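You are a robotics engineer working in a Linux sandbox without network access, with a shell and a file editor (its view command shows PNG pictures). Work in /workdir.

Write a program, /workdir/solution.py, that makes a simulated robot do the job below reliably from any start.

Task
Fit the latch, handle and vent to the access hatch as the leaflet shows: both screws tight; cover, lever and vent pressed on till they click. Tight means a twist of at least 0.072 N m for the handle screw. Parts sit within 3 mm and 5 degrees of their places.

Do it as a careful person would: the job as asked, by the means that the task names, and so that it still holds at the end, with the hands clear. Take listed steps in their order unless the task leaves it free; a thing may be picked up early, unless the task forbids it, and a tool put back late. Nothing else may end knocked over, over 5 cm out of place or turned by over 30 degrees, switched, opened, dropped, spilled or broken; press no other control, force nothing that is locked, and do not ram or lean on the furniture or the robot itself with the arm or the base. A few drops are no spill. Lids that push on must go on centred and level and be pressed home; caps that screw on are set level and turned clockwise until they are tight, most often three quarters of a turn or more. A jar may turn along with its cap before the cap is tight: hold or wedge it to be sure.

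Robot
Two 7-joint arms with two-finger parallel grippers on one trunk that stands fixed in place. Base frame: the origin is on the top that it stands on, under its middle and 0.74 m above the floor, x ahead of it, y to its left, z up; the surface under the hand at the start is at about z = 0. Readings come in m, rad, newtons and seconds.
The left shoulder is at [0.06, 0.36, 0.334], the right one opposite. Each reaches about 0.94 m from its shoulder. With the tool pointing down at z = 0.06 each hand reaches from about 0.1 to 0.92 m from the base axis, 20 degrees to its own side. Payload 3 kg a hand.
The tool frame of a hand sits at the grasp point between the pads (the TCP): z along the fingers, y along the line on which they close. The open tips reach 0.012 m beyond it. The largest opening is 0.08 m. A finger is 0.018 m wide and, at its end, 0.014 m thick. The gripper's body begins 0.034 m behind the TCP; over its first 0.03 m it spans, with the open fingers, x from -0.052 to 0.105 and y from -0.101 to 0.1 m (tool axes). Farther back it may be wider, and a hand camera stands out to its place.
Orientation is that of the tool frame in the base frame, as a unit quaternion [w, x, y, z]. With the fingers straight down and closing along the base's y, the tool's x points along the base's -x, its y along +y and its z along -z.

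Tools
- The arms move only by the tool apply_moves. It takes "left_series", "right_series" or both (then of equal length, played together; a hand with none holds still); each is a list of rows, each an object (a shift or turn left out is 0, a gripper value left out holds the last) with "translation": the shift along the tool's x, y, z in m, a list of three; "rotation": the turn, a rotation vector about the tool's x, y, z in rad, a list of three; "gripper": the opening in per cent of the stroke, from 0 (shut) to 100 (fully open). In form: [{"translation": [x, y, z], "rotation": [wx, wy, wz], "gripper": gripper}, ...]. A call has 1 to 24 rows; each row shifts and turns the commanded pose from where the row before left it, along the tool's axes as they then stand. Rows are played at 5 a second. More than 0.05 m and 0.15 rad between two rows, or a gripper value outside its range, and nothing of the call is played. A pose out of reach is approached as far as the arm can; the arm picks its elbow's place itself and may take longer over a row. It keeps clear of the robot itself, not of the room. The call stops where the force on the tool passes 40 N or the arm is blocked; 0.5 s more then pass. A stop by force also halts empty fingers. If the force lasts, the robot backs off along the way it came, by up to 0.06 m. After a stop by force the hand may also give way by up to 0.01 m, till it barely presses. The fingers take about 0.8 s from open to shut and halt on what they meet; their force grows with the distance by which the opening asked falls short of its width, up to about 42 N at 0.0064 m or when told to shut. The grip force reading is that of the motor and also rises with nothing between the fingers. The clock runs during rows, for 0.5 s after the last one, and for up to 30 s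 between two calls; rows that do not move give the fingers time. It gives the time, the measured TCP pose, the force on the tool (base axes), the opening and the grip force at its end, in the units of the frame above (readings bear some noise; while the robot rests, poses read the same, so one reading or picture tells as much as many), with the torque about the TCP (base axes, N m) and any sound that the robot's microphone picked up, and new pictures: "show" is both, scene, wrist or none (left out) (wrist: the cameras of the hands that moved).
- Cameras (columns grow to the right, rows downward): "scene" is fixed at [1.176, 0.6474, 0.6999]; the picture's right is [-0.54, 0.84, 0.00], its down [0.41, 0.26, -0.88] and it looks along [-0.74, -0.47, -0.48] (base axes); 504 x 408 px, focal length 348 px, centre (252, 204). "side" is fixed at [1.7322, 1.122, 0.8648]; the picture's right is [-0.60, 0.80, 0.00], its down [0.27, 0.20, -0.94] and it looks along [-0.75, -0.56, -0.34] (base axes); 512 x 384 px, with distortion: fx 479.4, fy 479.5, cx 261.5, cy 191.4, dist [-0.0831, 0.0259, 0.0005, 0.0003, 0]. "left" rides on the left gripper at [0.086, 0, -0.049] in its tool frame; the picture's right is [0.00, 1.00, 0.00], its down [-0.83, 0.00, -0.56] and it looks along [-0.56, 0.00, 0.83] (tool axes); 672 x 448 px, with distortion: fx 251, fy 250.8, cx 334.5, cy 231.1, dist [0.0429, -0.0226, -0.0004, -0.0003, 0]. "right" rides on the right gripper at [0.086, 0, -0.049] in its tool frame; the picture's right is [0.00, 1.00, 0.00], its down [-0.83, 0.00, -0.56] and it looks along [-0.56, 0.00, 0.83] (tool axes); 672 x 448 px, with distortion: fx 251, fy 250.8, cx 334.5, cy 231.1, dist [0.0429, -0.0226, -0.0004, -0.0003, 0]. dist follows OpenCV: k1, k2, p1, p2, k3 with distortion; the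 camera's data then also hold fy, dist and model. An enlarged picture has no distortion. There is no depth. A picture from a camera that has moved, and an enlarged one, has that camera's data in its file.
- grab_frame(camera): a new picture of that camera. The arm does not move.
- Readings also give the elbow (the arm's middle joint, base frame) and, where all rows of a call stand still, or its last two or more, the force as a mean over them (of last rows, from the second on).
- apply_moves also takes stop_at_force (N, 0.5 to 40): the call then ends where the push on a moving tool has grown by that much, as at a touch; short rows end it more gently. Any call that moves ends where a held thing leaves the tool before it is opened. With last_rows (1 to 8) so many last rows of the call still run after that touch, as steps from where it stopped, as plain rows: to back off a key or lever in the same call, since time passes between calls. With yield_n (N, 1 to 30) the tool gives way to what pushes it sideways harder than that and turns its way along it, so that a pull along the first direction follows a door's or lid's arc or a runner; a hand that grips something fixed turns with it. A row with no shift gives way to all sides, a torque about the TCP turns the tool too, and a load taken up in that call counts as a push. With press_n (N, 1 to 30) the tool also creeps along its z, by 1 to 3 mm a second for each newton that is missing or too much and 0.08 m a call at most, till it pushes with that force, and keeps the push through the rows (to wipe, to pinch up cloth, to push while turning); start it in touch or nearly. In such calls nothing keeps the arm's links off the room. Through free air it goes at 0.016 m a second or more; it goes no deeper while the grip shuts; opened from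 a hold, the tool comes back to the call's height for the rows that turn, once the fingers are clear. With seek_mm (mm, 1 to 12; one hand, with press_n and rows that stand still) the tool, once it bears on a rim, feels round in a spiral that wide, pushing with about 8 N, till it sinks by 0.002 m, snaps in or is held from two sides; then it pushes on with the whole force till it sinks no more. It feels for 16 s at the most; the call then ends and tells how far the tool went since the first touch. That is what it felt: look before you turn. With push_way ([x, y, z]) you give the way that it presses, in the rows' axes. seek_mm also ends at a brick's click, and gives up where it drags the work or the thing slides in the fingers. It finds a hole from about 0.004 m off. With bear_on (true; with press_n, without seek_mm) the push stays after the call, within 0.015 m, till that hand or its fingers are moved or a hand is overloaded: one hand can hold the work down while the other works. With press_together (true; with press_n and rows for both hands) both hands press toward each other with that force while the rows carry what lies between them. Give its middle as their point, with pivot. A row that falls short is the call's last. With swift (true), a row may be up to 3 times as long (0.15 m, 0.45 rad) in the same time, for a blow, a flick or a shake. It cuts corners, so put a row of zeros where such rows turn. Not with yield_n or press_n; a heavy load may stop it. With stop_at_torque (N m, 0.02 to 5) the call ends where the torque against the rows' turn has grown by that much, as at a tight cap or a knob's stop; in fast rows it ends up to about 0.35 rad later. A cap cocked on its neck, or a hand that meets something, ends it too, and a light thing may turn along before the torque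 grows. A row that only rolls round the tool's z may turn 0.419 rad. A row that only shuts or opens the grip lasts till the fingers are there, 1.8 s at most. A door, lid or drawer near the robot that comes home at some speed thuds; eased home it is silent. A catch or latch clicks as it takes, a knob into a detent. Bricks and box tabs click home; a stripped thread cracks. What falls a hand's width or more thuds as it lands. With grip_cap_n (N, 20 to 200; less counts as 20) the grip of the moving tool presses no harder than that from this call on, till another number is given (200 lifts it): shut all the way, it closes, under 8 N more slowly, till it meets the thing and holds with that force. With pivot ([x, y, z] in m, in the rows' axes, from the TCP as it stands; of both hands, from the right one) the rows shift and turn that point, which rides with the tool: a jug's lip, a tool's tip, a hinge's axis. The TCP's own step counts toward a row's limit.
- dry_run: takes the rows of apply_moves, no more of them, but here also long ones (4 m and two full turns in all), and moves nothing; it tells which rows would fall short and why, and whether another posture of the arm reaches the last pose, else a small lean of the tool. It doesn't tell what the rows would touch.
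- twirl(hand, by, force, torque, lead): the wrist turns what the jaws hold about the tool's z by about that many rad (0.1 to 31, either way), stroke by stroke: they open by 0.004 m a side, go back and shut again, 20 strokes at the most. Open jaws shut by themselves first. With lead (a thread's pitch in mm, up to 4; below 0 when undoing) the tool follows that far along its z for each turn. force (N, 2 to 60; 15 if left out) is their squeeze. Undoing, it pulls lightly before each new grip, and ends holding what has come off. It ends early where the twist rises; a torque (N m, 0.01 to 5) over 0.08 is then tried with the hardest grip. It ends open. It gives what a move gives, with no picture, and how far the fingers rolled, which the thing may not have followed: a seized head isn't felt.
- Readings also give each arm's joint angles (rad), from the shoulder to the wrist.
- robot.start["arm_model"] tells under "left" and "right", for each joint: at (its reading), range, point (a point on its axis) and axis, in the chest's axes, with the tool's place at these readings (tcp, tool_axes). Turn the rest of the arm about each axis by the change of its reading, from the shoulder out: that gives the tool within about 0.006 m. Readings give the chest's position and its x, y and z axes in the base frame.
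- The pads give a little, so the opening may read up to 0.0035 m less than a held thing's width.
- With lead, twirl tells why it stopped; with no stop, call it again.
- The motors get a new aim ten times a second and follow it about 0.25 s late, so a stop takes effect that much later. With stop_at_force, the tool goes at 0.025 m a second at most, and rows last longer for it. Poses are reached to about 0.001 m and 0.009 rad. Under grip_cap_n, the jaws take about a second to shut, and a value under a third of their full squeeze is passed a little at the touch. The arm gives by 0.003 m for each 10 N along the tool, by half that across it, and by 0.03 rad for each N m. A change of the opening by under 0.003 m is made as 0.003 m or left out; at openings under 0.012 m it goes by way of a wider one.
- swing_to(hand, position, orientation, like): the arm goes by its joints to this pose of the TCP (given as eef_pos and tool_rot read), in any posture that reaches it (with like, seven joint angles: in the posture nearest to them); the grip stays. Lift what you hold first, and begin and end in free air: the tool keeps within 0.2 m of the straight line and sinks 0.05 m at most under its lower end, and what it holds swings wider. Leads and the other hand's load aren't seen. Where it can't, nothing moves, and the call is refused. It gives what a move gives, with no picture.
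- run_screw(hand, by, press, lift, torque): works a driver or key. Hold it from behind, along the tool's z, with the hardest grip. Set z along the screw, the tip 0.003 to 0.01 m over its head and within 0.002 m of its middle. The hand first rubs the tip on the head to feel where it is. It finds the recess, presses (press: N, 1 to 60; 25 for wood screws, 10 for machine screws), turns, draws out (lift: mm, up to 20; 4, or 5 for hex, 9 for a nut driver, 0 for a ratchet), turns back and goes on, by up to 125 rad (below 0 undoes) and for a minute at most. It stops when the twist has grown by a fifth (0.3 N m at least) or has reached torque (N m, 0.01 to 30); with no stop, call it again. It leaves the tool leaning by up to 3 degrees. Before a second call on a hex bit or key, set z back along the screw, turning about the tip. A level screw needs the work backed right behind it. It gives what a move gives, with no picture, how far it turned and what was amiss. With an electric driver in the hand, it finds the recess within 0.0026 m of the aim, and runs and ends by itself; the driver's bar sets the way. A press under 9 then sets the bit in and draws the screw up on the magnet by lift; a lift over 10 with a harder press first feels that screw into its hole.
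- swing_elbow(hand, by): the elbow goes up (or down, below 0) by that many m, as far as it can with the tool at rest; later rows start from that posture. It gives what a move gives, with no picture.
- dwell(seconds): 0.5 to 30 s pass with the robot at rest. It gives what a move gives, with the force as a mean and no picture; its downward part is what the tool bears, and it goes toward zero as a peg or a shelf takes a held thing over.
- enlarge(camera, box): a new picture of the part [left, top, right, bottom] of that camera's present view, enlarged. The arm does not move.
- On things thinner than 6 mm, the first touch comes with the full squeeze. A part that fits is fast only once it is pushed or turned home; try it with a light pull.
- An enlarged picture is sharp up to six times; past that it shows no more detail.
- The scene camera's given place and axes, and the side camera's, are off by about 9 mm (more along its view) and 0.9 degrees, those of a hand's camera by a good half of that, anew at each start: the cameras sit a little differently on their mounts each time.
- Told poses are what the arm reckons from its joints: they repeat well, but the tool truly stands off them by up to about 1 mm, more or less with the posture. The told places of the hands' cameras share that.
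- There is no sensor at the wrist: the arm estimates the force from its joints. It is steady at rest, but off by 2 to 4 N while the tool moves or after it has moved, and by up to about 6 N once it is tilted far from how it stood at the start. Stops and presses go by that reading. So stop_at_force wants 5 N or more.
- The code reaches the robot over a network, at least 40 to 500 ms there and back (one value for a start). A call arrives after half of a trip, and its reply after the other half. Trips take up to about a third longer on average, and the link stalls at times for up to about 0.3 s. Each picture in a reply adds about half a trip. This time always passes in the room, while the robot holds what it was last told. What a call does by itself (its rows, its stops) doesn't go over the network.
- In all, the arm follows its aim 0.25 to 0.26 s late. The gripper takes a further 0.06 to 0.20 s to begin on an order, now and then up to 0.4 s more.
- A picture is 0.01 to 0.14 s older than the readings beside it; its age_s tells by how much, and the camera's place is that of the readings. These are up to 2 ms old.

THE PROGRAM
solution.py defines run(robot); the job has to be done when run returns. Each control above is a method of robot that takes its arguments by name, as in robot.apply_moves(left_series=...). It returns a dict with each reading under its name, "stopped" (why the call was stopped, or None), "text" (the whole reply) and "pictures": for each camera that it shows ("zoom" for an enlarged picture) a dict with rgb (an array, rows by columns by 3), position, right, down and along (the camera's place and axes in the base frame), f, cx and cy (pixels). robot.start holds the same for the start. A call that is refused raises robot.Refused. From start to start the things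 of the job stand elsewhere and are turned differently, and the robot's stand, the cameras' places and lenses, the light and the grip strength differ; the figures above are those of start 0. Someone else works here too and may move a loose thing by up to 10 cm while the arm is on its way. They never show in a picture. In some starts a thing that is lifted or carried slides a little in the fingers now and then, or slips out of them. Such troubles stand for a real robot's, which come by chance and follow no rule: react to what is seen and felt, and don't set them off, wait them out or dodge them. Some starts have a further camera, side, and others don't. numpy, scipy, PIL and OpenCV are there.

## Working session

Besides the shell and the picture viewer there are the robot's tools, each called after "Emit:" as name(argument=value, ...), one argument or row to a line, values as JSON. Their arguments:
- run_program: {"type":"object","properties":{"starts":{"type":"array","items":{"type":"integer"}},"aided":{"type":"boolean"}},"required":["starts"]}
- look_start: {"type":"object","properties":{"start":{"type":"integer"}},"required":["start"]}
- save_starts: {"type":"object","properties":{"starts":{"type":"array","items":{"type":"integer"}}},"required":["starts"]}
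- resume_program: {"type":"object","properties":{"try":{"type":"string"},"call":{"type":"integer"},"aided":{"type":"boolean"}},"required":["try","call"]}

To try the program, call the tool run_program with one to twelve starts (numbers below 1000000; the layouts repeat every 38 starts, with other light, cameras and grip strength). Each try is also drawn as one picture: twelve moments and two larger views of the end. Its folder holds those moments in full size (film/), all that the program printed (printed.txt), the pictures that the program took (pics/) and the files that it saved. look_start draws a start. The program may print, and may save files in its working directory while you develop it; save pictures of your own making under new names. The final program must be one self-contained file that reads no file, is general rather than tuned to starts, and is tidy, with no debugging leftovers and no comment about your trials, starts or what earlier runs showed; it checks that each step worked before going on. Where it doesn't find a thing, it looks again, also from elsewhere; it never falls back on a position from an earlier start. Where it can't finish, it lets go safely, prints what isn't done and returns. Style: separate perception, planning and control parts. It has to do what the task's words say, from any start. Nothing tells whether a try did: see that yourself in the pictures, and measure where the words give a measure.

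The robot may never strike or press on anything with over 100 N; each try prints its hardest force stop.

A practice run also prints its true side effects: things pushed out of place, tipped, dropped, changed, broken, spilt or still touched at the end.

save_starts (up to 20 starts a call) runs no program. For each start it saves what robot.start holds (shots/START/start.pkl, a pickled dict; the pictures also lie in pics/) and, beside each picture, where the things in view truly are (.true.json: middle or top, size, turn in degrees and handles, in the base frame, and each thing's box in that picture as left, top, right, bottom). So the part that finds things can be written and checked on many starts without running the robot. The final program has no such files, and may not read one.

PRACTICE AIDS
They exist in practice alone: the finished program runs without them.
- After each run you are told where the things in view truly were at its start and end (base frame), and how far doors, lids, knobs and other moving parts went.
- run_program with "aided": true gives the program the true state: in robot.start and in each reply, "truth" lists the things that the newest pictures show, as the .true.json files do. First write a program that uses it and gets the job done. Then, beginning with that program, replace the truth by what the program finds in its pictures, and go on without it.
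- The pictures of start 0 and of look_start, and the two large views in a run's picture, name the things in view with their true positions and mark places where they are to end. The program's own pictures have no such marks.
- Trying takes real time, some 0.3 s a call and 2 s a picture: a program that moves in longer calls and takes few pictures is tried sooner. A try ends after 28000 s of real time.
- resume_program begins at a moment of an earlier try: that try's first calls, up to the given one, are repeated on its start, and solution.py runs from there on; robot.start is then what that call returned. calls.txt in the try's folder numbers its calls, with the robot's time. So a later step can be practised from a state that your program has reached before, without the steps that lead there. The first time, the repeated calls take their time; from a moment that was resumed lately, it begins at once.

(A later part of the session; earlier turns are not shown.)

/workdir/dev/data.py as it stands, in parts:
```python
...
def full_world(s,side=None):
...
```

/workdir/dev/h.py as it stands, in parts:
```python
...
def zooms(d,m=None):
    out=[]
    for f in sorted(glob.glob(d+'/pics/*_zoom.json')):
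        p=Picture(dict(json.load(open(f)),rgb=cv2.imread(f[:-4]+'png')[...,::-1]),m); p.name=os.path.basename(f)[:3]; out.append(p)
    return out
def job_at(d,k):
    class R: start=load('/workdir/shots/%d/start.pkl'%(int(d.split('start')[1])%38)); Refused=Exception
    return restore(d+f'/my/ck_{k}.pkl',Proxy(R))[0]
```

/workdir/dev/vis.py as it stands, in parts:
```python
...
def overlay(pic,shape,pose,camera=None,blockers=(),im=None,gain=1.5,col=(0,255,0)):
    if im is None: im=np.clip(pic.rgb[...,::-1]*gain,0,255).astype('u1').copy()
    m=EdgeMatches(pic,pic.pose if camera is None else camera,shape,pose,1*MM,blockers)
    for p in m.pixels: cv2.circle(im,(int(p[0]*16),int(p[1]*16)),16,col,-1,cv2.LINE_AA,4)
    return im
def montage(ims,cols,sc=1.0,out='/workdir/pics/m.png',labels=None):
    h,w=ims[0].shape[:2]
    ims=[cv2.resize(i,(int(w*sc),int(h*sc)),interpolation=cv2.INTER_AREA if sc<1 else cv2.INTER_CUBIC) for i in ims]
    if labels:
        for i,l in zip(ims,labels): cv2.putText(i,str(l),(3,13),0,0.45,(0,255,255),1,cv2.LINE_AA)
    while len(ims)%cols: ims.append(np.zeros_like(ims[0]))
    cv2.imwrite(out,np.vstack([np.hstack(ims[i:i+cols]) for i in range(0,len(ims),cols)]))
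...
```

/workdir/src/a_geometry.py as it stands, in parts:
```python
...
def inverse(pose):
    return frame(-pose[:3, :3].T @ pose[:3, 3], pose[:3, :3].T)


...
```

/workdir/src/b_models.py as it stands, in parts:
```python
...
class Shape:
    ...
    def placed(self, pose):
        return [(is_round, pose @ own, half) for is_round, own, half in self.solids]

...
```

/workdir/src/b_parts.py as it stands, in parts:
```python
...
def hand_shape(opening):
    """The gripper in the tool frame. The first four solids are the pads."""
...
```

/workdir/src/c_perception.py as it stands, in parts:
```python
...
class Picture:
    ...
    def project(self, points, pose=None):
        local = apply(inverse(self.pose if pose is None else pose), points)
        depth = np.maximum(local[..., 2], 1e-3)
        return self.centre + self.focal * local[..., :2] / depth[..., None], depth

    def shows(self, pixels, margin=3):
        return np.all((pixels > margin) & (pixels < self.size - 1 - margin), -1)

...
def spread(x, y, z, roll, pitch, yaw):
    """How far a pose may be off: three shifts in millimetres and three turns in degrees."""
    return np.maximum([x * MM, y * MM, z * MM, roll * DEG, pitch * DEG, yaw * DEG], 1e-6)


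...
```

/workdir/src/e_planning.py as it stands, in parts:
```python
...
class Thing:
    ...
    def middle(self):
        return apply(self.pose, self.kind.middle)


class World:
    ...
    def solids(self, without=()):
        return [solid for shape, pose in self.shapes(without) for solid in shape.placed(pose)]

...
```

```bash
cd /workdir; cat dev/t25.py
```

```text
from data import *
# kinematic rehearsal of the whole job
def bx(w,p): return (apply(inverse(w.bench),p)*1000).round()[:2].astype(int).tolist()
lean=lambda r:'%.0f'%(np.arccos(min(1,-r.tool[2,2]))/DEG)
class Sim:
    def __init__(s,n): s.w,s.L,s.T=full_world(n); s.log=[]; s.w.is_surveyed=True
    def fix(s):
        for p in s.w.parts[4:6]: p.pose=resting_like(s.w,SCREW,p.pose)[0]
    def take(s,part,r):
        s.L.load=(part.kind,r.held); s.L.opening=part.kind and grasps_of(part.kind).widths[r.grasp]-.001; part.pose=None
    def leave(s,part,r): part.pose=r.tool@r.held; s.L.load=None; s.L.opening=.08
    def park(s,part,keep_out,depth):
        places=list(parking_places(s.w,part,keep_out)); r=plan_fetch(s.L,part,lambda:places)
        if not r: s.log.append(f'[no park {part.name} {len(places)}]'); return False
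        s.take(part,r); r=plan_putting(s.L,part,places)[0]; s.leave(part,r); s.log.append(f'park {part.name} {bx(s.w,part.middle)}'); return True
    def move_hatch(s,wishes):
        for path,way,keep in itertools.islice(plan_hatch_move(s.L,wishes),6):
            if all(s.park(p,keep,1) for p in way):
                d=inverse(s.w.bench)@path[-1]; d0=inverse(s.w.bench)@path[0]; s.log.append(f'HATCH {((d-d0)[:2,3]*1000).round()} {wrap(yaw_of(d)-yaw_of(d0))/DEG:.0f}'); s.w.move_hatch(path[-1]); return True
        s.log.append('[no hatch move]'); return False
    def make_way(s,part,seat):
        w=s.w; s.log.append('way:'+part.name); loose=[p for p in w.loose() if p is not part]
        if not best_transfer(seat): accesses,things=[seat_accesses(s.L,part,loose)[0][1]],loose
        else: accesses,things=sources(s.L,part,[w.hatch,*w.riders(),*loose]),[w.hatch,*loose]
        sw=[swept_by(r,part.kind) for r in some_reaches(accesses)]; bl=[blockers_of(x,things) for x in sw]
        for x,b in sorted(zip(sw,bl),key=lambda o:len(o[1])+2*(w.hatch in o[1]))[:3]:
            if w.hatch in b and len(b)==1: return s.move_hatch([x for x,b in zip(sw,bl) if b==[w.hatch]])
            if b and all(s.park(p,x,1) for p in b if p is not w.hatch): return True
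        s.log.append(f'[no way {len(sw)}]'); return False
    def run(s):
        w,L=s.w,s.L
        for part in w.parts:
            for attempt in range(7):
                if not leaves_seats_free(w,w.hatch.pose[None]).all() and not s.move_hatch([]): return False
                seat=Choice(seat_accesses(L,part)); places=functools.cache(lambda:rank_stopovers(L,part,seat)); r=best_transfer(seat) and plan_fetch(L,part,places,seat)
                if not r:
                    if not s.make_way(part,seat): s.log.append('FAIL '+part.name); return False
                    continue
                s.take(part,r); r2=plan_delivery(L,part); r2=r2 and (0,r2)
                if r2 and difference(r2[1].tool@r2[1].held,seated_like(w,part,r2[1].tool@r2[1].held))[1]>.7:
                    s.leave(part,r2[1]); s.log.append(f'<{lean(r)}/{lean(r2[1])}>'); continue
                if r2:
                    s.leave(part,r2[1]); part.pose=w.hatch.pose@part.seat.home; part.fitted=True
                    if part.kind in(SCREW,LEVER) or int(lean(r))>20: s.log.append(f'{part.name[:3]}:{lean(r)}/{lean(r2[1])}')
                    if part.kind is SCREW: part.pose=release_pose(w,part)
                    if part.name=='second screw':
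                        for p in w.parts[4:6]: p.pose=w.hatch.pose@p.seat.home
                    break
                r2=plan_putting(L,part,places())
                if not r2: s.log.append('FAIL stop '+part.name); return False
                s.leave(part,r2[0]); s.log.append(f'({part.name[:3]}:{lean(r)}/{lean(r2[0])})')
            else: s.log.append('FAIL loop '+part.name); return False
for n in [int(a) for a in sys.argv[1:]]:
    t0=time.time(); S=Sim(n); S.fix(); S.run(); print(n,*S.log,'%.0fs'%(time.time()-t0),flush=True)
```

```bash
cd /workdir/dev; cat t29.py; export OMP_NUM_THREADS=1; python3 t29.py ../runs/02[3-6]* 2>&1 | tail -40; python3 -c "
from data import *
w,L,T=full_world(0); print(L.arm.low.round(2),L.arm.high.round(2))"; grep -n "STEP\|END" ../runs/026_start29/log.txt ../runs/026_start29/printed.txt | head -20
```

```text
import pickle,glob,sys,numpy as np
lo,hi=np.array([[-2.86, 2.86], [-1.73, 1.73], [-2.86, 2.86], [0.1, 3.04], [-2.86, 2.86], [-0.58, 3.12], [-3.65, 2.08]]).T
N=0; S=[]
for d in sorted(sum((glob.glob(f'/workdir/runs/{a}*') for a in sys.argv[1:]),[])):
    f=open(d+'/log.pkl','rb'); last=None
    while True:
        try: n,name,k,r=pickle.load(f)
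        except EOFError: break
        if name=='swing_to':
            h=k['hand']; q=np.array(r[h+'_joint angles']); l=np.array(k['like']); N+=1; sl=np.minimum(l-lo,hi-l); e=np.abs(q-l).max(); S.append((sl.min(),e))
            if e>.25: print(d[-11:],n,'like',l.round(2).tolist(),'got',q.round(2).tolist(),'slack %.2f'%sl.min(),'dt %.1f'%(r['t']-last['t']))
        if 't' in r: last=r
S=np.array(S); print(N,[(a,int(((S[:,0]>a)&(S[:,0]<=b)).sum()),S[(S[:,0]>a)&(S[:,0]<=b),1].max(initial=0).round(2)) for a,b in((0,.08),(.08,.15),(.15,.3),(.3,9))])
024_start12 9 like [1.02, -1.3, -0.61, 2.26, -0.75, 2.06, -1.22] got [0.72, -1.13, -0.57, 2.29, -0.62, 1.88, -1.42] slack 0.43 dt 2.7
024_start12 284 like [1.05, -0.03, -0.79, 2.71, -0.05, 0.45, -2.06] got [0.62, -0.02, -0.36, 2.71, -0.02, 0.45, -2.08] slack 0.33 dt 11.8
025_start12 252 like [0.93, 0.04, -0.4, 2.63, 0.03, 0.48, -1.46] got [0.64, 0.04, -0.11, 2.63, 0.0, 0.48, -1.43] slack 0.41 dt 3.3
025_start12 305 like [0.76, -0.01, -0.28, 2.23, -0.13, 0.94, -1.4] got [0.38, -0.02, 0.1, 2.23, -0.13, 0.94, -1.4] slack 0.81 dt 1.6
/026_start1 9 like [1.02, -1.3, -0.6, 2.26, -0.75, 2.07, -1.22] got [0.73, -1.13, -0.57, 2.29, -0.62, 1.88, -1.42] slack 0.43 dt 3.0
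026_start12 9 like [1.02, -1.3, -0.61, 2.26, -0.75, 2.06, -1.22] got [0.72, -1.13, -0.57, 2.29, -0.62, 1.87, -1.42] slack 0.43 dt 2.7
026_start12 9 like [1.02, -1.3, -0.61, 2.26, -0.75, 2.06, -1.22] got [0.72, -1.13, -0.57, 2.29, -0.62, 1.87, -1.42] slack 0.43 dt 2.7
026_start29 9 like [1.02, -1.3, -0.6, 2.26, -0.75, 2.07, -1.22] got [0.72, -1.13, -0.57, 2.29, -0.62, 1.88, -1.42] slack 0.43 dt 2.3
/026_start9 9 like [1.02, -1.3, -0.6, 2.26, -0.75, 2.07, -1.22] got [0.73, -1.13, -0.57, 2.29, -0.63, 1.88, -1.42] slack 0.43 dt 2.8
/026_start9 31 like [2.14, -1.68, -1.39, 1.94, -0.6, 0.25, -3.26] got [2.1, -1.5, -1.42, 1.97, -0.08, 0.2, -3.62] slack 0.05 dt 4.0
/026_start9 144 like [1.8, -1.38, -1.23, 2.56, -2.62, -0.53, -1.7] got [-0.19, -0.38, 0.84, 2.83, -2.32, -0.38, 0.32] slack 0.05 dt 2.1
958 [(0, 59, np.float64(2.07)), (0.08, 48, np.float64(0.2)), (0.15, 123, np.float64(0.24)), (0.3, 728, np.float64(0.43))]
[-2.86 -1.73 -2.86  0.1  -2.86 -0.58 -3.65] [2.86 1.73 2.86 3.04 2.86 3.12 2.08]
../runs/026_start29/printed.txt:1:STEP 0 find the hatch and the parts real 0
../runs/026_start29/printed.txt:4:STEP 1 fit the latch real 67
../runs/026_start29/printed.txt:18:STEP 2 fit the spindle real 116
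../runs/026_start29/printed.txt:37:STEP 3 fit the cassette real 178
../runs/026_start29/printed.txt:51:STEP 4 fit the rose plate real 210
../runs/026_start29/printed.txt:65:STEP 5 fit the first screw real 244
../runs/026_start29/printed.txt:134:STEP 6 fit the second screw real 466
../runs/026_start29/printed.txt:179:STEP 7 tighten the first screw real 615grep: ../runs/026_start29/log.txt: No such file or directory
```

```bash
cd /workdir; sed -n 65,200p runs/026_start29/printed.txt | cut -c1-150
```

```text
STEP 5 fit the first screw real 244
  #164 t252 39 confirm screw s0.81 sh1.00 d [-0.3 1.2 0.0][0.0 -0.0 -1.8]
  #164 t252 TAKE first screw lean 7 open 35  tcp [9.8 1.3 -7.9]
  #167 t261 40 glance screw s0.85 sh1.00 d [0.2 -0.4 -0.1][-0.0 0.0 0.1]
  #173 t271 41 measure_load screw s0.88 sh0.79 d [-0.7 0.7 0.7][5.5 -21.0 -0.8]
  #173 t271 gap 25.0
  #175 t274 42 measure_load screw s0.89 sh0.79 d [-0.0 0.0 0.3][0.2 5.4 0.6]
  #177 t277 LETGO first screw lean 5 F [-0.8 0.1 0.9] at [49.6 58.2 60.7][-86.2 -41.0 -87.4]
  #183 t284 43 confirm screw s0.79 sh1.00 d [0.7 -0.3 -0.1][0.3 -0.1 5.2]
  #183 t284 TAKE first screw lean 46 open 17  tcp [8.7 0.0 5.6]
  #186 t289 44 glance screw s0.87 sh1.00 d [0.2 0.1 -1.1][0.0 -0.0 0.5]
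  #191 t297 45 measure_load screw s0.86 sh0.68 d [0.8 0.7 -0.1][-0.2 -0.5 0.3]
  #191 t297 gap 7.8
  #194 t302 46 measure_load screw s0.94 sh0.66 d [-0.0 -0.0 0.1][0.4 0.3 0.4]
  #194 t302 47 refit_hatch plate s0.77 sh0.36 d [-0.2 0.3 0.0][-0.0 -0.0 0.2]
  #196 t303 48 measure_load screw s0.94 sh0.68 d [0.2 0.0 -0.0][-0.2 2.3 0.3]
  #196 t303 49 refit_hatch plate s0.78 sh0.33 d [-0.7 -0.3 -0.0][0.0 -0.0 -0.0]
  #199 t306 50 measure_load screw s0.88 sh0.63 d [-0.7 0.5 0.2][-6.7 -15.1 2.2]
  #201 t307 51 measure_load screw s0.91 sh0.68 d [0.7 -0.4 -0.3][6.1 16.4 -0.6]
  #201 t307 52 refit_hatch plate s0.78 sh0.34 d [-0.3 0.2 -0.0][0.0 0.0 -0.0]
  #204 t309 53 measure_load screw s0.88 sh0.69 d [-0.8 0.1 0.3][-2.6 -18.0 1.6]
  #206 t310 54 measure_load screw s0.91 sh0.65 d [-1.0 -0.1 -0.3][1.1 -9.6 0.1]
  #206 t310 55 refit_hatch plate s0.76 sh0.35 d [-0.9 -0.2 -0.0][-0.0 0.0 -0.2]
Trouble while trying to fit the first screw: the first screw has slid in the fingers.
  #210 t320 56 measure_load screw s0.83 sh0.65 d [1.5 -0.2 -0.1][2.9 23.0 -0.1]
  #212 t322 57 measure_load screw s0.85 sh0.66 d [0.1 0.1 -0.0][0.3 0.9 0.7]
  #214 t325 LETGO first screw lean 44 F [-2.4 0.5 -2.4] at [64.7 60.4 60.1][-63.5 -63.9 -73.4]
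  #220 t333 58 confirm screw s0.76 sh1.00 d [-0.9 -1.1 0.0][0.3 0.0 0.8]
  #220 t333 TAKE first screw lean 45 open 17  tcp [8.7 -0.0 5.6]
  #225 t340 59 glance screw s0.80 sh0.80 d [0.8 -3.3 -2.5][-0.0 -0.0 -5.8]
Trouble while trying to fit the first screw: the fingers met something on their way to the first screw.
  #234 t353 60 locate_hatch hatch s0.89 sh0.75 d [1.9 0.0 -0.0][-0.0 0.0 -0.1]
  #259 t384 61 review screw s0.54 sh0.93 d [-0.8 1.0 0.0][-0.5 0.0 4.7]
  #259 t384 62 review screw s0.69 sh1.00 d [-0.5 0.1 -0.3][0.0 -0.0 -1.3]
  #259 t384 63 review cover s0.82 sh1.00 d [0.2 0.2 -0.5][-0.1 0.1 0.1]
  #259 t384 64 review lever s0.67 sh1.00 d [0.1 0.2 -0.2][0.2 0.3 -0.1]
  #259 t384 65 review vent s0.92 sh1.00 d [0.3 -0.0 -0.1][-0.2 -0.3 -1.6]
  #263 t389 66 confirm screw s0.81 sh1.00 d [-2.4 3.5 -0.2][0.1 -0.0 5.9]
  #263 t389 TAKE first screw lean 46 open 17  tcp [8.7 0.0 5.6]
  #265 t393 67 glance screw s0.85 sh0.96 d [-0.1 0.7 -1.1][-0.0 0.0 0.2]
  #270 t400 68 measure_load screw s0.78 sh0.57 d [-2.0 0.6 0.2][-4.9 -17.2 1.0]
  #270 t400 gap 7.8
  #272 t405 69 measure_load screw s0.81 sh0.53 d [-0.9 0.5 -0.1][-2.0 -9.0 0.2]
  #274 t406 70 measure_load screw s0.80 sh0.53 d [-0.0 0.3 0.1][-3.8 -1.7 1.6]
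  #276 t409 LETGO first screw lean 20 F [-1.0 -0.2 1.3] at [65.8 60.7 62.0][-62.4 -68.8 -70.2]
  #282 t417 71 confirm screw s0.75 sh1.00 d [-1.7 1.6 -0.0][0.1 -0.0 -10.4]
  #282 t417 TAKE first screw lean 46 open 17  tcp [8.7 0.0 5.6]
  #287 t424 72 glance screw s0.84 sh1.00 d [0.0 0.5 -1.3][-0.0 0.0 0.2]
  #292 t431 73 measure_load screw s0.74 sh0.65 d [0.3 0.5 0.1][-0.2 5.7 -0.9]
  #292 t431 gap 7.8
  #295 t436 74 measure_load screw s0.92 sh0.67 d [0.3 0.2 -0.0][-0.1 -4.9 0.5]
  #295 t436 75 refit_hatch plate s0.66 sh0.47 d [-0.9 0.0 0.0][-0.0 -0.0 0.2]
  #297 t437 76 measure_load screw s0.94 sh0.67 d [-0.0 0.0 -0.1][0.2 -0.0 0.6]
  #297 t437 77 refit_hatch plate s0.80 sh0.32 d [0.6 -0.1 0.0][-0.0 0.0 0.1]
  #300 t440 78 measure_load screw s0.90 sh0.58 d [-0.4 0.1 0.1][-5.3 -12.1 0.0]
  #302 t441 79 measure_load screw s0.95 sh0.68 d [0.4 -0.1 -0.2][5.2 11.9 -1.1]
  #302 t441 80 refit_hatch plate s0.74 sh0.33 d [-0.2 0.4 0.0][0.0 0.0 -0.0]
  #305 t443 81 measure_load screw s0.89 sh0.58 d [-0.5 -0.0 0.1][-3.7 -13.5 -0.1]
  #307 t444 82 measure_load screw s0.94 sh0.67 d [0.5 0.0 -0.2][3.7 13.5 -0.6]
  #307 t444 83 refit_hatch plate s0.73 sh0.34 d [-0.9 -0.2 0.0][0.0 0.0 0.0]
  #309 t447 REPLY stopped in row 5 (left hand): the force on the tool changed by as much  z 89.4 F [-0.6 -0.3 0.8]
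  #311 t449 REPLY stopped in row 4 (left hand): the force on the tool changed by as much  z 89.2 F [-1.4 -1.5 2.1]
  #313 t449 84 measure_load screw s0.90 sh0.68 d [0.2 -0.1 -0.2][0.5 5.2 0.6]
  #313 t449 85 refit_hatch plate s0.89 sh0.32 d [1.6 -0.0 0.0][0.0 0.0 0.0]
  #316 t452 86 measure_load screw s0.90 sh0.57 d [0.1 0.1 -0.2][-1.0 1.0 0.8]
  #316 t452 LETGO first screw lean 31 F [-1.9 0.2 2.0] at [-80.4 38.2 77.0][1.2 0.7 -0.7]
  #322 t459 87 refit_hatch plate s0.89 sh0.59 d [0.4 -0.0 0.0][-0.0 -0.0 -0.4]
  #322 t459 88 inspect screw s0.62 sh0.81 d [2.0 -0.3 0.2][4.8 -4.3 -0.3]
 ck 6 call 322
STEP 6 fit the second screw real 466
  #326 t465 89 confirm screw s0.79 sh1.00 d [-1.2 0.4 0.0][-0.4 0.2 -1.1]
  #326 t465 TAKE second screw lean 0 open 17  tcp [8.3 -0.0 2.8]
  #329 t477 90 glance screw s0.82 sh1.00 d [0.1 0.0 -0.3][-0.0 0.0 -0.6]
  #334 t487 91 measure_load screw s0.77 sh0.61 d [0.3 0.7 0.2][-1.0 7.6 -1.3]
  #334 t487 gap 7.8
  #337 t492 92 measure_load screw s0.90 sh0.59 d [0.5 0.1 -0.4][-0.5 -8.1 -0.2]
  #339 t493 93 measure_load screw s0.91 sh0.58 d [0.0 0.0 -0.1][0.1 -0.0 -0.1]
  #341 t496 LETGO second screw lean 1 F [0.2 -0.3 1.0] at [45.1 58.5 60.0][-64.3 -64.6 -72.2]
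  #347 t502 94 confirm screw s0.75 sh1.00 d [-1.5 1.4 -0.1][0.4 0.0 1.6]
  #347 t502 TAKE second screw lean 45 open 17  tcp [8.7 0.0 5.6]
  #352 t511 95 glance screw s0.85 sh1.00 d [0.1 0.1 -1.1][-0.0 -0.0 0.3]
  #357 t518 96 measure_load screw s0.79 sh0.58 d [-1.7 0.7 0.1][-2.6 -14.1 1.3]
  #357 t518 gap 7.8
  #359 t522 97 measure_load screw s0.60 sh0.66 d [-1.4 -0.3 -0.0][4.2 -19.2 0.6]
  #359 t522 98 measure_load screw s0.83 sh0.68 d [2.5 -0.1 -0.5][4.8 14.1 3.1]
  #361 t524 99 measure_load screw s0.79 sh0.67 d [-0.1 -0.1 -0.2][-0.0 0.2 0.3]
  #363 t527 LETGO second screw lean 46 F [-1.1 -0.7 -1.8] at [45.4 59.4 60.4][-63.6 -64.5 -72.5]
  #370 t535 100 confirm screw s0.75 sh1.00 d [-1.1 -1.2 0.0][0.4 0.0 0.5]
  #370 t535 TAKE second screw lean 45 open 17  tcp [8.7 0.0 5.6]
  #375 t544 101 glance screw s0.84 sh1.00 d [0.3 0.9 -1.2][-0.0 0.0 0.4]
  #380 t551 102 measure_load screw s0.80 sh0.63 d [-1.8 0.8 0.1][-3.8 -14.3 1.3]
  #380 t551 gap 7.8
  #382 t555 103 measure_load screw s0.64 sh0.55 d [-2.8 0.0 -0.7][-0.8 -33.9 0.3]
  #382 t555 104 measure_load screw s0.82 sh0.67 d [2.6 -0.1 -0.9][4.6 14.3 2.0]
  #384 t556 105 measure_load screw s0.75 sh0.66 d [-0.7 0.0 0.1][-0.1 2.8 0.4]
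  #386 t560 LETGO second screw lean 45 F [-2.2 -0.4 0.7] at [45.2 59.2 61.0][-61.8 -62.4 -73.7]
  #393 t568 106 confirm screw s0.76 sh1.00 d [-0.7 -1.2 -0.1][0.0 0.0 0.2]
  #393 t568 TAKE second screw lean 46 open 17  tcp [8.7 -0.0 5.6]
  #398 t576 107 glance screw s0.85 sh1.00 d [0.4 0.4 -1.1][-0.0 -0.0 0.6]
  #403 t583 108 measure_load screw s0.80 sh0.60 d [-2.1 0.5 0.2][-1.1 -18.8 -0.1]
  #403 t583 gap 7.8
  #405 t587 109 measure_load screw s0.88 sh0.62 d [-0.4 0.5 -0.0][-3.2 -4.2 1.0]
  #407 t588 110 measure_load screw s0.71 sh0.57 d [1.0 -0.4 -0.0][5.6 2.2 1.0]
  #409 t589 111 measure_load screw s0.83 sh0.68 d [2.2 -0.0 -0.2][0.2 21.4 0.6]
Trouble while trying to fit the second screw: there is no place to put the second screw down.
  #412 t594 112 measure_load screw s0.88 sh0.67 d [-0.0 0.1 -0.0][0.9 -0.3 1.0]
  #412 t594 113 refit_hatch plate s0.86 sh0.82 d [-0.0 -0.4 0.0][0.0 0.0 0.1]
  #414 t595 114 measure_load screw s0.88 sh0.69 d [0.2 0.1 -0.2][-0.9 2.2 0.2]
  #414 t595 115 refit_hatch plate s0.85 sh0.75 d [0.0 0.1 0.0][0.0 0.0 0.1]
  #417 t597 116 measure_load screw s0.92 sh0.57 d [-0.1 0.0 -0.1][-0.6 -1.4 0.6]
  #417 t597 LETGO second screw lean 35 F [-0.8 0.4 1.6] at [-42.5 38.0 77.0][0.4 -1.5 -45.3]
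  #424 t606 117 refit_hatch plate s0.91 sh0.43 d [-0.4 0.5 0.1][-0.0 -0.0 0.2]
  #424 t606 118 inspect screw s0.85 sh0.77 d [-1.0 0.5 6.1][0.1 0.7 0.7]
 ck 7 call 424
STEP 7 tighten the first screw real 615
  #430 t612 119 take_driver driver s0.86 sh0.27 d [1.5 1.4 1.9][0.1 -0.1 0.8]
  #430 t612 TAKE driver lean 0 open 61  tcp [0.0 0.0 195.0]
  #434 t616 120 glance driver s0.72 sh0.88 d [-1.1 0.4 -1.7][-0.0 0.0 -0.1]
  #439 t626 121 measure_load driver s0.88 sh0.88 d [-2.9 -0.7 -0.9][0.7 -1.3 -0.1]
  #439 t626 gap 42.1
  #442 t628 122 measure_load driver s0.90 sh0.88 d [-0.0 0.1 -0.1][-0.1 -0.0 0.5]
  #443 t628 123 glance screw s0.68 sh0.74 d [0.2 -0.2 0.1][-1.0 -0.7 -0.0]
  #445 t629 124 measure_load driver s0.87 sh0.88 d [0.0 0.1 0.0][-0.1 0.0 0.2]
  #446 t629 125 glance screw s0.70 sh0.71 d [0.3 -0.2 0.1][-1.1 -2.0 -0.0]
REFUSED run_screw {'hand': '', 'by': 120, 'press': 10, 'torque': 0.12} from [1.667, -0.565, -1.129, 2.487, -0.611, 1.011, 1.485] [0.4445, 0.1508, 0.26
Traceback (most recent call last):
  File "<string>", line 2, in run
  File "/workdir/dev/rig.py", line 48, in go
    if not job.insist(name,step): print('GAVE UP',name); break
           ~~~~~~~~~~^^^^^^^^^^^
  File "/workdir/src/j_job.py", line 232, in insist
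    step()
```

```bash
cd /workdir/dev; cat mm.py; cd ../runs/026_start29/my; python3 /workdir/dev/mm.py 3 0.7 096_* 102_* 108_* 109_* 111_* 112_*
```

```text
import sys,cv2,numpy as np
# usage: mm.py cols scale files... (keeps aspect; pads)
cols=int(sys.argv[1]); sc=float(sys.argv[2]); ims=[]
for f in sys.argv[3:]:
    i=cv2.imread(f)
    for k in range(0,i.shape[1],672) if i.shape[1]%672==0 else [None]:
        j=i if k is None else i[:,k:k+672]
        j=cv2.resize(j,(int(672*sc),int(448*sc)),interpolation=cv2.INTER_AREA if sc<1 else cv2.INTER_CUBIC)
        cv2.putText(j,f.split('/')[-1][:-4],(4,14),0,0.5,(0,255,255),1); ims.append(j)
while len(ims)%cols: ims.append(np.zeros_like(ims[0]))
cv2.imwrite('/workdir/pics/m.png',np.vstack([np.hstack(ims[i:i+cols]) for i in range(0,len(ims),cols)]))
```

View /workdir/pics/m.png

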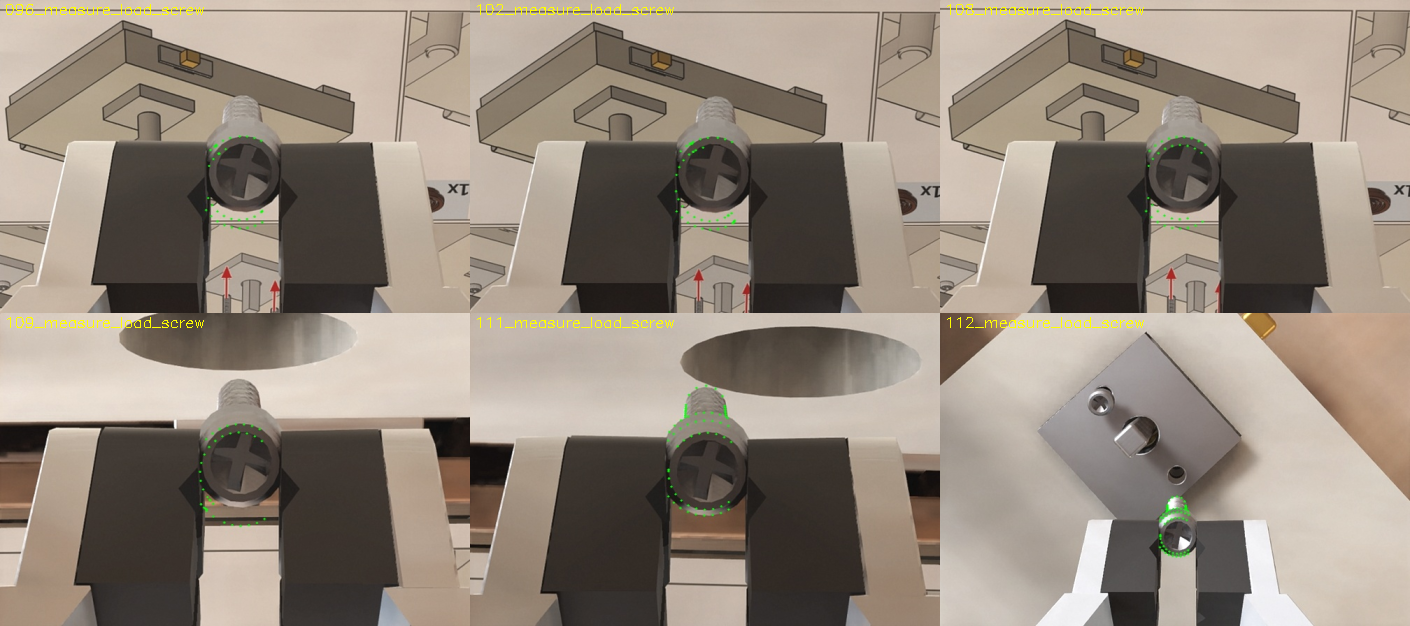

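```bash
cd /workdir; grep -n "refit_hatch plate\|LETGO\|Trouble\|inspect\|STEP" runs/026_start12/printed.txt | cut -c1-130 | sed -n 12,75p; ls runs/026_start12/pics | tail -3; cat dev/lib.py dev/vis.py | head -60
```

```text
55:STEP 4 fit the rose plate real 260
65:  #164 t315 LETGO rose plate lean 0 F [-0.3 0.3 0.5] at [-61.7 37.9 52.4][0.0 0.0 0.1]
67:  #170 t322 38 inspect plate s0.87 sh0.78 d [-0.3 -0.1 -0.2][0.2 0.3 0.1]
69:STEP 5 fit the first screw real 292
78:  #190 t360 LETGO first screw lean 6 F [0.1 -0.5 -0.3] at [44.7 58.5 60.3][-64.5 -64.1 -71.8]
85:  #209 t388 49 refit_hatch plate s0.59 sh0.54 d [-1.4 0.5 -0.0][-0.0 0.0 -0.1]
87:  #211 t389 51 refit_hatch plate s0.68 sh0.37 d [-1.9 0.3 -0.0][-0.0 0.0 0.1]
91:  #217 t395 53 refit_hatch plate s0.58 sh0.36 d [-0.1 -0.2 -0.0][-0.0 0.0 0.0]
95:  #223 t401 55 refit_hatch plate s0.63 sh0.36 d [-0.1 -0.1 -0.0][-0.0 0.0 0.1]
99:  #229 t406 57 refit_hatch plate s0.61 sh0.36 d [-0.7 -0.1 -0.0][-0.0 0.0 -0.0]
103:  #235 t412 59 refit_hatch plate s0.59 sh0.37 d [-0.2 0.3 -0.0][0.0 0.0 0.1]
107:  #241 t418 61 refit_hatch plate s0.57 sh0.38 d [-0.1 -0.1 -0.0][0.0 0.0 -0.2]
111:  #247 t423 63 refit_hatch plate s0.54 sh0.37 d [-0.3 0.1 -0.0][-0.0 0.0 0.1]
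112:Trouble while trying to fit the first screw: the rose plate is not where it was.
114:  #250 t427 65 refit_hatch plate s0.62 sh0.59 d [0.6 -0.0 -0.0][0.0 0.0 0.2]
116:  #252 t428 67 refit_hatch plate s0.61 sh0.43 d [-0.9 0.1 -0.0][-0.0 0.0 0.0]
120:  #258 t434 69 refit_hatch plate s0.56 sh0.40 d [0.1 0.2 -0.0][0.0 0.0 -0.0]
124:  #264 t439 71 refit_hatch plate s0.56 sh0.42 d [-0.6 -0.3 -0.0][0.0 0.0 0.1]
128:  #270 t445 73 refit_hatch plate s0.53 sh0.42 d [-0.1 0.2 -0.0][0.0 0.0 -0.0]
129:Trouble while trying to fit the first screw: the rose plate is not where it was.
131:  #273 t448 75 refit_hatch plate s0.50 sh0.73 d [0.8 0.1 -0.0][0.0 0.0 0.0]
132:Trouble while trying to fit the first screw: the rose plate is not where it was.
134:  #275 t450 77 refit_hatch plate s0.49 sh0.73 d [0.8 0.1 -0.0][-0.0 0.0 -0.1]
135:Trouble while trying to fit the first screw: the rose plate is not where it was.
137:  #277 t451 79 refit_hatch plate s0.50 sh0.73 d [0.9 -0.1 -0.0][0.0 0.0 -0.1]
138:Trouble while trying to fit the first screw: the rose plate is not where it was.
140:  #279 t453 81 refit_hatch plate s0.51 sh0.72 d [0.8 0.2 -0.0][-0.0 0.0 -0.1]
141:Trouble while trying to fit the first screw: the rose plate is not where it was.
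319_zoom.png
321_zoom.json
321_zoom.png
import glob as _g
for _f in sorted(_g.glob('/workdir/src/*.py')):
    exec(compile(open(_f).read(),_f,'exec'))
import pickle,json,time,os,sys
np.set_printoptions(precision=4, suppress=True, linewidth=170)
from lib import *
def load(f): return pickle.load(open(f,'rb'))
def overlay(pic,shape,pose,camera=None,blockers=(),im=None,gain=1.5,col=(0,255,0)):
    if im is None: im=np.clip(pic.rgb[...,::-1]*gain,0,255).astype('u1').copy()
    m=EdgeMatches(pic,pic.pose if camera is None else camera,shape,pose,1*MM,blockers)
    for p in m.pixels: cv2.circle(im,(int(p[0]*16),int(p[1]*16)),16,col,-1,cv2.LINE_AA,4)
    return im
def montage(ims,cols,sc=1.0,out='/workdir/pics/m.png',labels=None):
    h,w=ims[0].shape[:2]
    ims=[cv2.resize(i,(int(w*sc),int(h*sc)),interpolation=cv2.INTER_AREA if sc<1 else cv2.INTER_CUBIC) for i in ims]
    if labels:
        for i,l in zip(ims,labels): cv2.putText(i,str(l),(3,13),0,0.45,(0,255,255),1,cv2.LINE_AA)
    while len(ims)%cols: ims.append(np.zeros_like(ims[0]))
    cv2.imwrite(out,np.vstack([np.hstack(ims[i:i+cols]) for i in range(0,len(ims),cols)]))
def show(T): return (T[:3,3]*1000).round(2), (vector_of(T[:3,:3])/DEG).round(2)
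```

```bash
cd /workdir/dev; cat > t31.py <<'E'
from h import *
d='/workdir/runs/026_start12'; job=job_at(d,5); w=job.world; Z=zooms(d,job.hand.mount)
plate=w.parts[3]; ims=[]
ps=[p for p in Z if 200<int(p.name)<300 and p.shows(p.project(plate.middle[None])[0])[0]]
print([p.name for p in ps])
for p in ps[:40:4]:
    tool=p.told@inverse(job.hand.told_mount); p.in_the_way=hand_shape(.008).placed(tool)[:9]
    bl=w.solids([plate]); out=[]
    for reach,st in [(3,(0,0)),(1.2,(0,0))]+[(1.2,s) for s in((1.5,0),(-1.5,0),(0,1.5),(0,-1.5))]:
        f=Fit([p],PLATE.shape,plate.pose,spread(2,2,0,0,0,.3),reach*MM,bl,start=np.array([*st,0,0,0,0])*MM); out.append(f)
    print(p.name,' '.join('%.2f(%.1f %.1f)'%(f.score,*(f.state[:2]/MM)) for f in out))
    f=max(out,key=lambda f:f.score); ims.append(overlay(p,PLATE.shape,f.pose,None,bl,gain=1.3))
montage(ims[:6],3,.7)
E
OMP_NUM_THREADS=1 python3 t31.py
```

```text
['204', '206', '249', '251', '257', '263', '269', '276', '282', '288', '291', '293']
204 0.91(-0.4 -0.2) 0.91(-0.4 -0.2) 0.52(0.5 -0.2) 0.91(-0.4 -0.2) 0.49(-0.4 0.9) 0.91(-0.4 -0.2)
257 0.60(0.1 0.4) 0.60(0.1 0.4) 0.60(0.1 0.4) 0.32(-1.5 0.5) 0.60(0.1 0.4) 0.49(-0.0 -1.9)
282 0.73(-0.0 0.3) 0.73(-0.0 0.3) 0.73(-0.0 0.3) 0.72(-0.0 0.3) 0.72(-0.0 0.3) 0.53(-0.2 -2.1)
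```

View /workdir/pics/m.png

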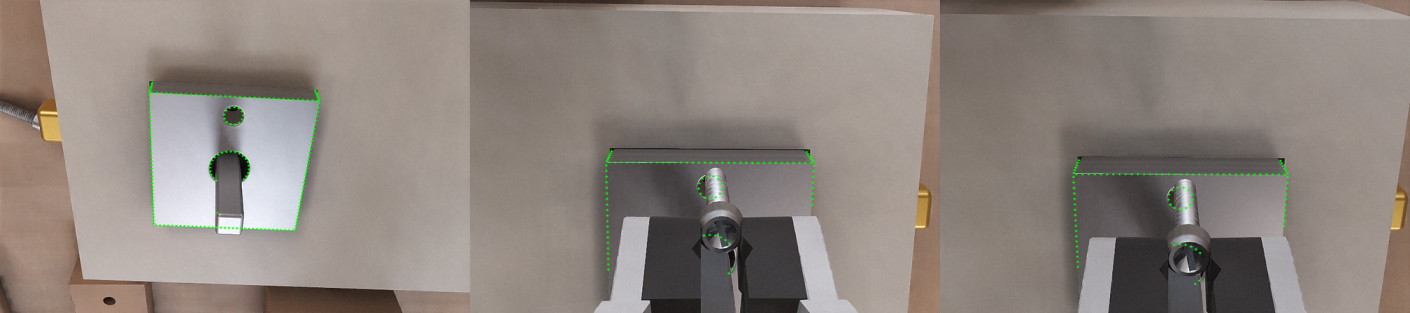

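```bash
cd /workdir/dev; sed -i 's/ps=\[p for p in Z if 200<int(p.name)<300.*/ps=[p for p in Z if 207<int(p.name)<226]/; s/ps\[:40:4\]/ps/' t31.py; sed -i 's/bl=w.solids(\[plate\]); out=\[\]/bl=w.solids([plate]); out=[]\n    if not p.shows(p.project(apply(plate.pose,PLATE.corners))[0]).any(): continue/' t31.py; OMP_NUM_THREADS=1 python3 t31.py
```

```text
['208', '211', '214', '220', '222', '224']Traceback (most recent call last):
  File "/workdir/dev/t31.py", line 14, in <module>
    montage(ims[:6],3,.7)
    ~~~~~~~^^^^^^^^^^^^^^
  File "/workdir/dev/vis.py", line 9, in montage
    h,w=ims[0].shape[:2]
        ~~~^^^
IndexError: list index out of range
```

View /workdir/pics/m.png

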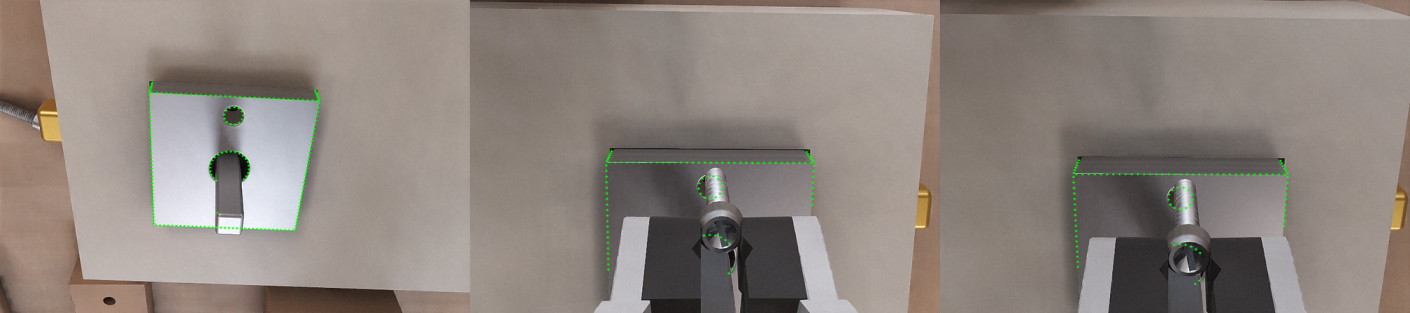

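```bash
cd /workdir/dev; sed -i 's/207<int(p.name)<226/240<int(p.name)<258/' t31.py; OMP_NUM_THREADS=1 python3 t31.py; cd ../runs/026_start12/my; python3 /workdir/dev/mm.py 3 .7 049_* 051_* 053_*
```

```text
['245', '249', '251', '257']
249 0.68(-0.3 0.5) 0.69(-0.4 0.5) 0.39(1.3 0.4) 0.57(-1.4 0.5) 0.69(-0.4 0.5) 0.32(-0.4 -1.6)
251 0.67(0.2 0.7) 0.67(0.2 0.7) 0.67(0.2 0.7) 0.45(-1.3 0.7) 0.67(0.2 0.7) 0.51(0.1 -1.8)
257 0.60(0.1 0.4) 0.60(0.1 0.4) 0.60(0.1 0.4) 0.32(-1.5 0.5) 0.60(0.1 0.4) 0.49(-0.0 -1.9)
```

View /workdir/pics/m.png

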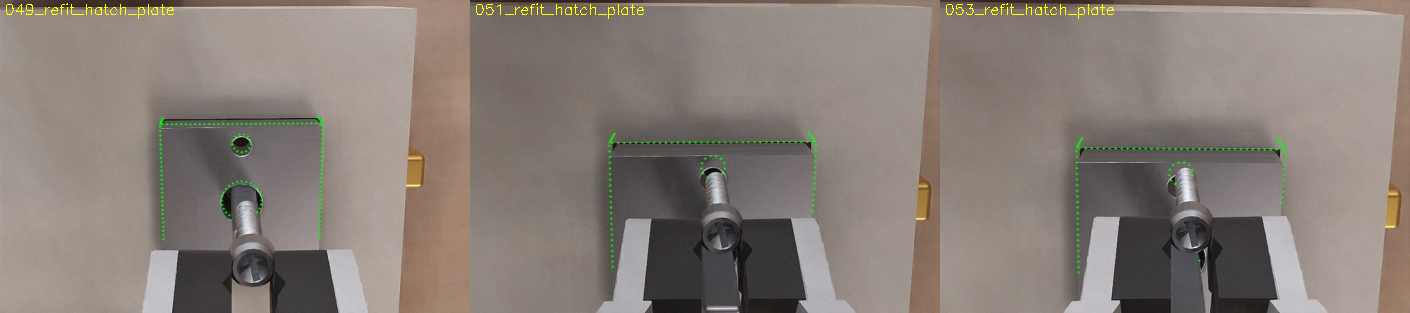

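```bash
cd /workdir; cat src/b_models.py dev/ed.py; grep -n "spindle\|Trouble" runs/026_start9/printed.txt | cut -c1-140 | head -24
```

```text
# ======================================================================================
# Models of the things (all sizes in this part are given in millimetres)
# ======================================================================================

class Shape:
    """A thing's solids, for clearance and hiding, and points along its edges, for matching pictures.

    An edge point has a tangent, the normals of the two faces that meet there, the radius to which
    the edge is rounded, and the direction in which the picture is known to be darker (or zeros).
    """

    def __init__(self, spacing=2.0):
        self.spacing = spacing * MM
        self.solids = []
        self.edges = np.zeros((0, 16))
        self.owners = []

    def add_edges(self, points, tangents, first, second, radius=0.0, darker=(0, 0, 0)):
        columns = [np.broadcast_to(c, points.shape) for c in (points, tangents, first, second, darker)]
        self.edges = np.vstack([self.edges, np.column_stack(columns + [np.full(len(points), radius)])])
        self.owners += [len(self.solids) - 1] * len(points)

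    def add_line(self, a, b, first, second, radius=0.0, darker=(0, 0, 0)):
        count = max(2, round(np.linalg.norm(b - a) / self.spacing))
        points = a + np.outer((np.arange(count) + 0.5) / count, b - a)
        self.add_edges(points, unit(b - a), first, second, radius, darker)

    def circle(self, pose, radius):
        count = max(12, round(2 * math.pi * radius / self.spacing))
        outward = rotations(EZ, np.arange(count) * 2 * math.pi / count)[:, :, 0] @ pose[:3, :3].T
        return pose[:3, 3] + radius * outward, np.cross(pose[:3, 2], outward), outward

    def box(self, xs, ys, zs, radius=0.0, drawn=True, rotation=None):
        low, high = np.array([xs, ys, zs]).T * MM
        pose, half = frame((low + high) / 2, rotation), (high - low) / 2
        self.solids.append((False, pose, half))
        core = half - radius * MM
        for i, j, k in ((0, 1, 2), (1, 2, 0), (2, 0, 1)) if drawn else ():
            for first, second in itertools.product((pose[:3, j], -pose[:3, j]), (pose[:3, k], -pose[:3, k])):
                middle, along = pose[:3, 3] + first * core[j] + second * core[k], pose[:3, i] * core[i]
                self.add_line(middle - along, middle + along, first, second, radius * MM)
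        return self

    def cylinder(self, diameter, zs, centre=(0, 0), radius=0.0, rims=(-1, 1), drawn=True):
        size, half = diameter * MM / 2, (zs[1] - zs[0]) * MM / 2
        pose = shift(centre[0] * MM, centre[1] * MM, (zs[0] + zs[1]) * MM / 2)
        self.solids.append((True, pose, np.array([size, size, half])))
        if drawn:
            along = EZ * (half - radius * MM)
            for end in rims:
                points, tangents, outward = self.circle(moved(pose, end * along), size - radius * MM)
                self.add_edges(points, tangents, outward, end * EZ, radius * MM)
            for first, second in itertools.product((EX, -EX), (EY, -EY)):
                self.add_line(pose[:3, 3] - along, pose[:3, 3] + along, first, second, size)
        return self

    def ring(self, centre, diameter, up=1, dark=1):
        """A circle on a level face; dark is 1 where it is darker inside, -1 where outside."""
        points, tangents, outward = self.circle(frame(np.array(centre) * MM), diameter * MM / 2)
        self.add_edges(points, tangents, up * EZ, up * EZ, darker=-dark * outward)
        return self

    def square(self, centre, size, normal=EZ, dark=1):
        axes = axes_from(normal, EY if abs(normal[2]) else EZ)
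        centre, (u, v) = np.array(centre) * MM, (axes[:, :2] * np.array(size) * MM / 2).T
        for out, along in ((u, v), (-u, v), (v, u), (-v, u)):
            self.add_line(centre + out - along, centre + out + along, normal, normal, darker=-dark * unit(out))
        return self

    def finish(self):
        """Drops the edges that lie inside or against another solid."""
        points, _, first, second, _, radius = self.columns()
        surface = points + unit(first + second) * (radius[:, None] + 0.2 * MM)
        buried = np.zeros(len(points), bool)
        for index, (is_round, pose, half) in enumerate(self.solids):
            buried |= is_inside(is_round, half, apply(inverse(pose), surface)) & (np.array(self.owners) != index)
        self.edges = self.edges[~buried | np.all(first == second, 1)]
        return self

    def columns(self):
        e = self.edges
        return e[:, 0:3], e[:, 3:6], e[:, 6:9], e[:, 9:12], e[:, 12:15], e[:, 15]

    def placed(self, pose):
        return [(is_round, pose @ own, half) for is_round, own, half in self.solids]

    def corners(self):
        """Points that span the thing's convex hull."""
        signs = np.array(list(itertools.product((-1, 1), repeat=3)))
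        rim = rotations(EZ, np.arange(16) * math.pi / 8)[:, :, 0]
        return np.vstack([apply(pose, (np.vstack([rim + EZ, rim - EZ]) if is_round else signs) * half)
                          for is_round, pose, half in self.solids])


def is_inside(is_round, half, points):
    inside = np.all(np.abs(points) <= half, -1)
    return inside & (np.hypot(points[..., 0], points[..., 1]) <= half[0]) if is_round else inside
def sub(f,old,new,count=1):
    p='/workdir/src/'+f+'.py' if '/' not in f else f; s=open(p).read(); assert s.count(old)>=1,(f,old); assert count!=1 or s.count(old)==1,('many',f,old); open(p,'w').write(s.replace(old,new))
def between(f,a,b,new):
    p='/workdir/src/'+f+'.py' if '/' not in f else f; s=open(p).read(); i=s.index(a); j=len(s) if b is None else s.index(b,i+1); open(p,'w').write(s[:i]+new+s[j:])
18:STEP 2 fit the spindle real 139
19:  #79 t155 10 confirm spindle s0.74 sh0.76 d [3.1 -2.1 -1.4][-2.9 -3.2 -0.7]
20:  #79 t155 TAKE spindle lean 26 open 16  tcp [0.0 1.1 29.8]
21:  #85 t169 11 glance spindle s0.59 sh0.74 d [-2.0 1.4 -0.9][-0.0 0.0 -0.2]
23:Trouble while trying to fit the spindle: the spindle slipped out of the fingers.
25:  #109 t224 13 confirm spindle s0.59 sh1.00 d [-0.7 0.5 -1.3][-0.3 5.5 0.7]
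26:  #109 t224 MAKEWAY spindle False
27:Trouble while trying to fit the spindle: the hand can't get at the spindle.
29:  #137 t272 15 review spindle s0.52 sh1.00 d [-0.0 0.0 -0.3][-0.5 0.6 -0.2]
39:  #146 t295 23 confirm spindle s0.60 sh1.00 d [-1.6 -0.1 -0.4][-0.2 21.7 -0.1]
40:  #146 t295 MAKEWAY spindle False
41:Trouble while trying to fit the spindle: the hand can't get at the spindle.
51:  #157 t328 25 confirm spindle s0.54 sh1.00 d [-0.6 0.1 -1.9][0.1 -1.1 0.1]
58:  #168 t345 26 confirm spindle s0.52 sh1.00 d [1.2 1.2 -0.5][1.5 18.4 -0.2]
66:  #177 t362 27 confirm spindle s0.57 sh1.00 d [0.7 -0.8 -1.2][-0.4 4.8 1.0]
67:  #177 t362 MAKEWAY spindle False
68:Trouble while trying to fit the spindle: the hand can't get at the spindle.
85:  #205 t410 29 review spindle s0.49 sh1.00 d [-0.4 0.4 -0.1][0.3 0.2 -0.4]
100:  #214 t429 37 confirm spindle s0.57 sh1.00 d [-3.1 -0.4 -0.0][0.5 0.8 -0.5]
101:  #214 t429 MAKEWAY spindle False
102:Trouble while trying to fit the spindle: the hand can't get at the spindle.
112:  #225 t452 39 confirm spindle s0.57 sh1.00 d [0.0 1.5 0.1][0.0 -0.7 -0.0]
113:  #225 t452 MAKEWAY spindle False
114:Trouble while trying to fit the spindle: the hand can't get at the spindle.
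```

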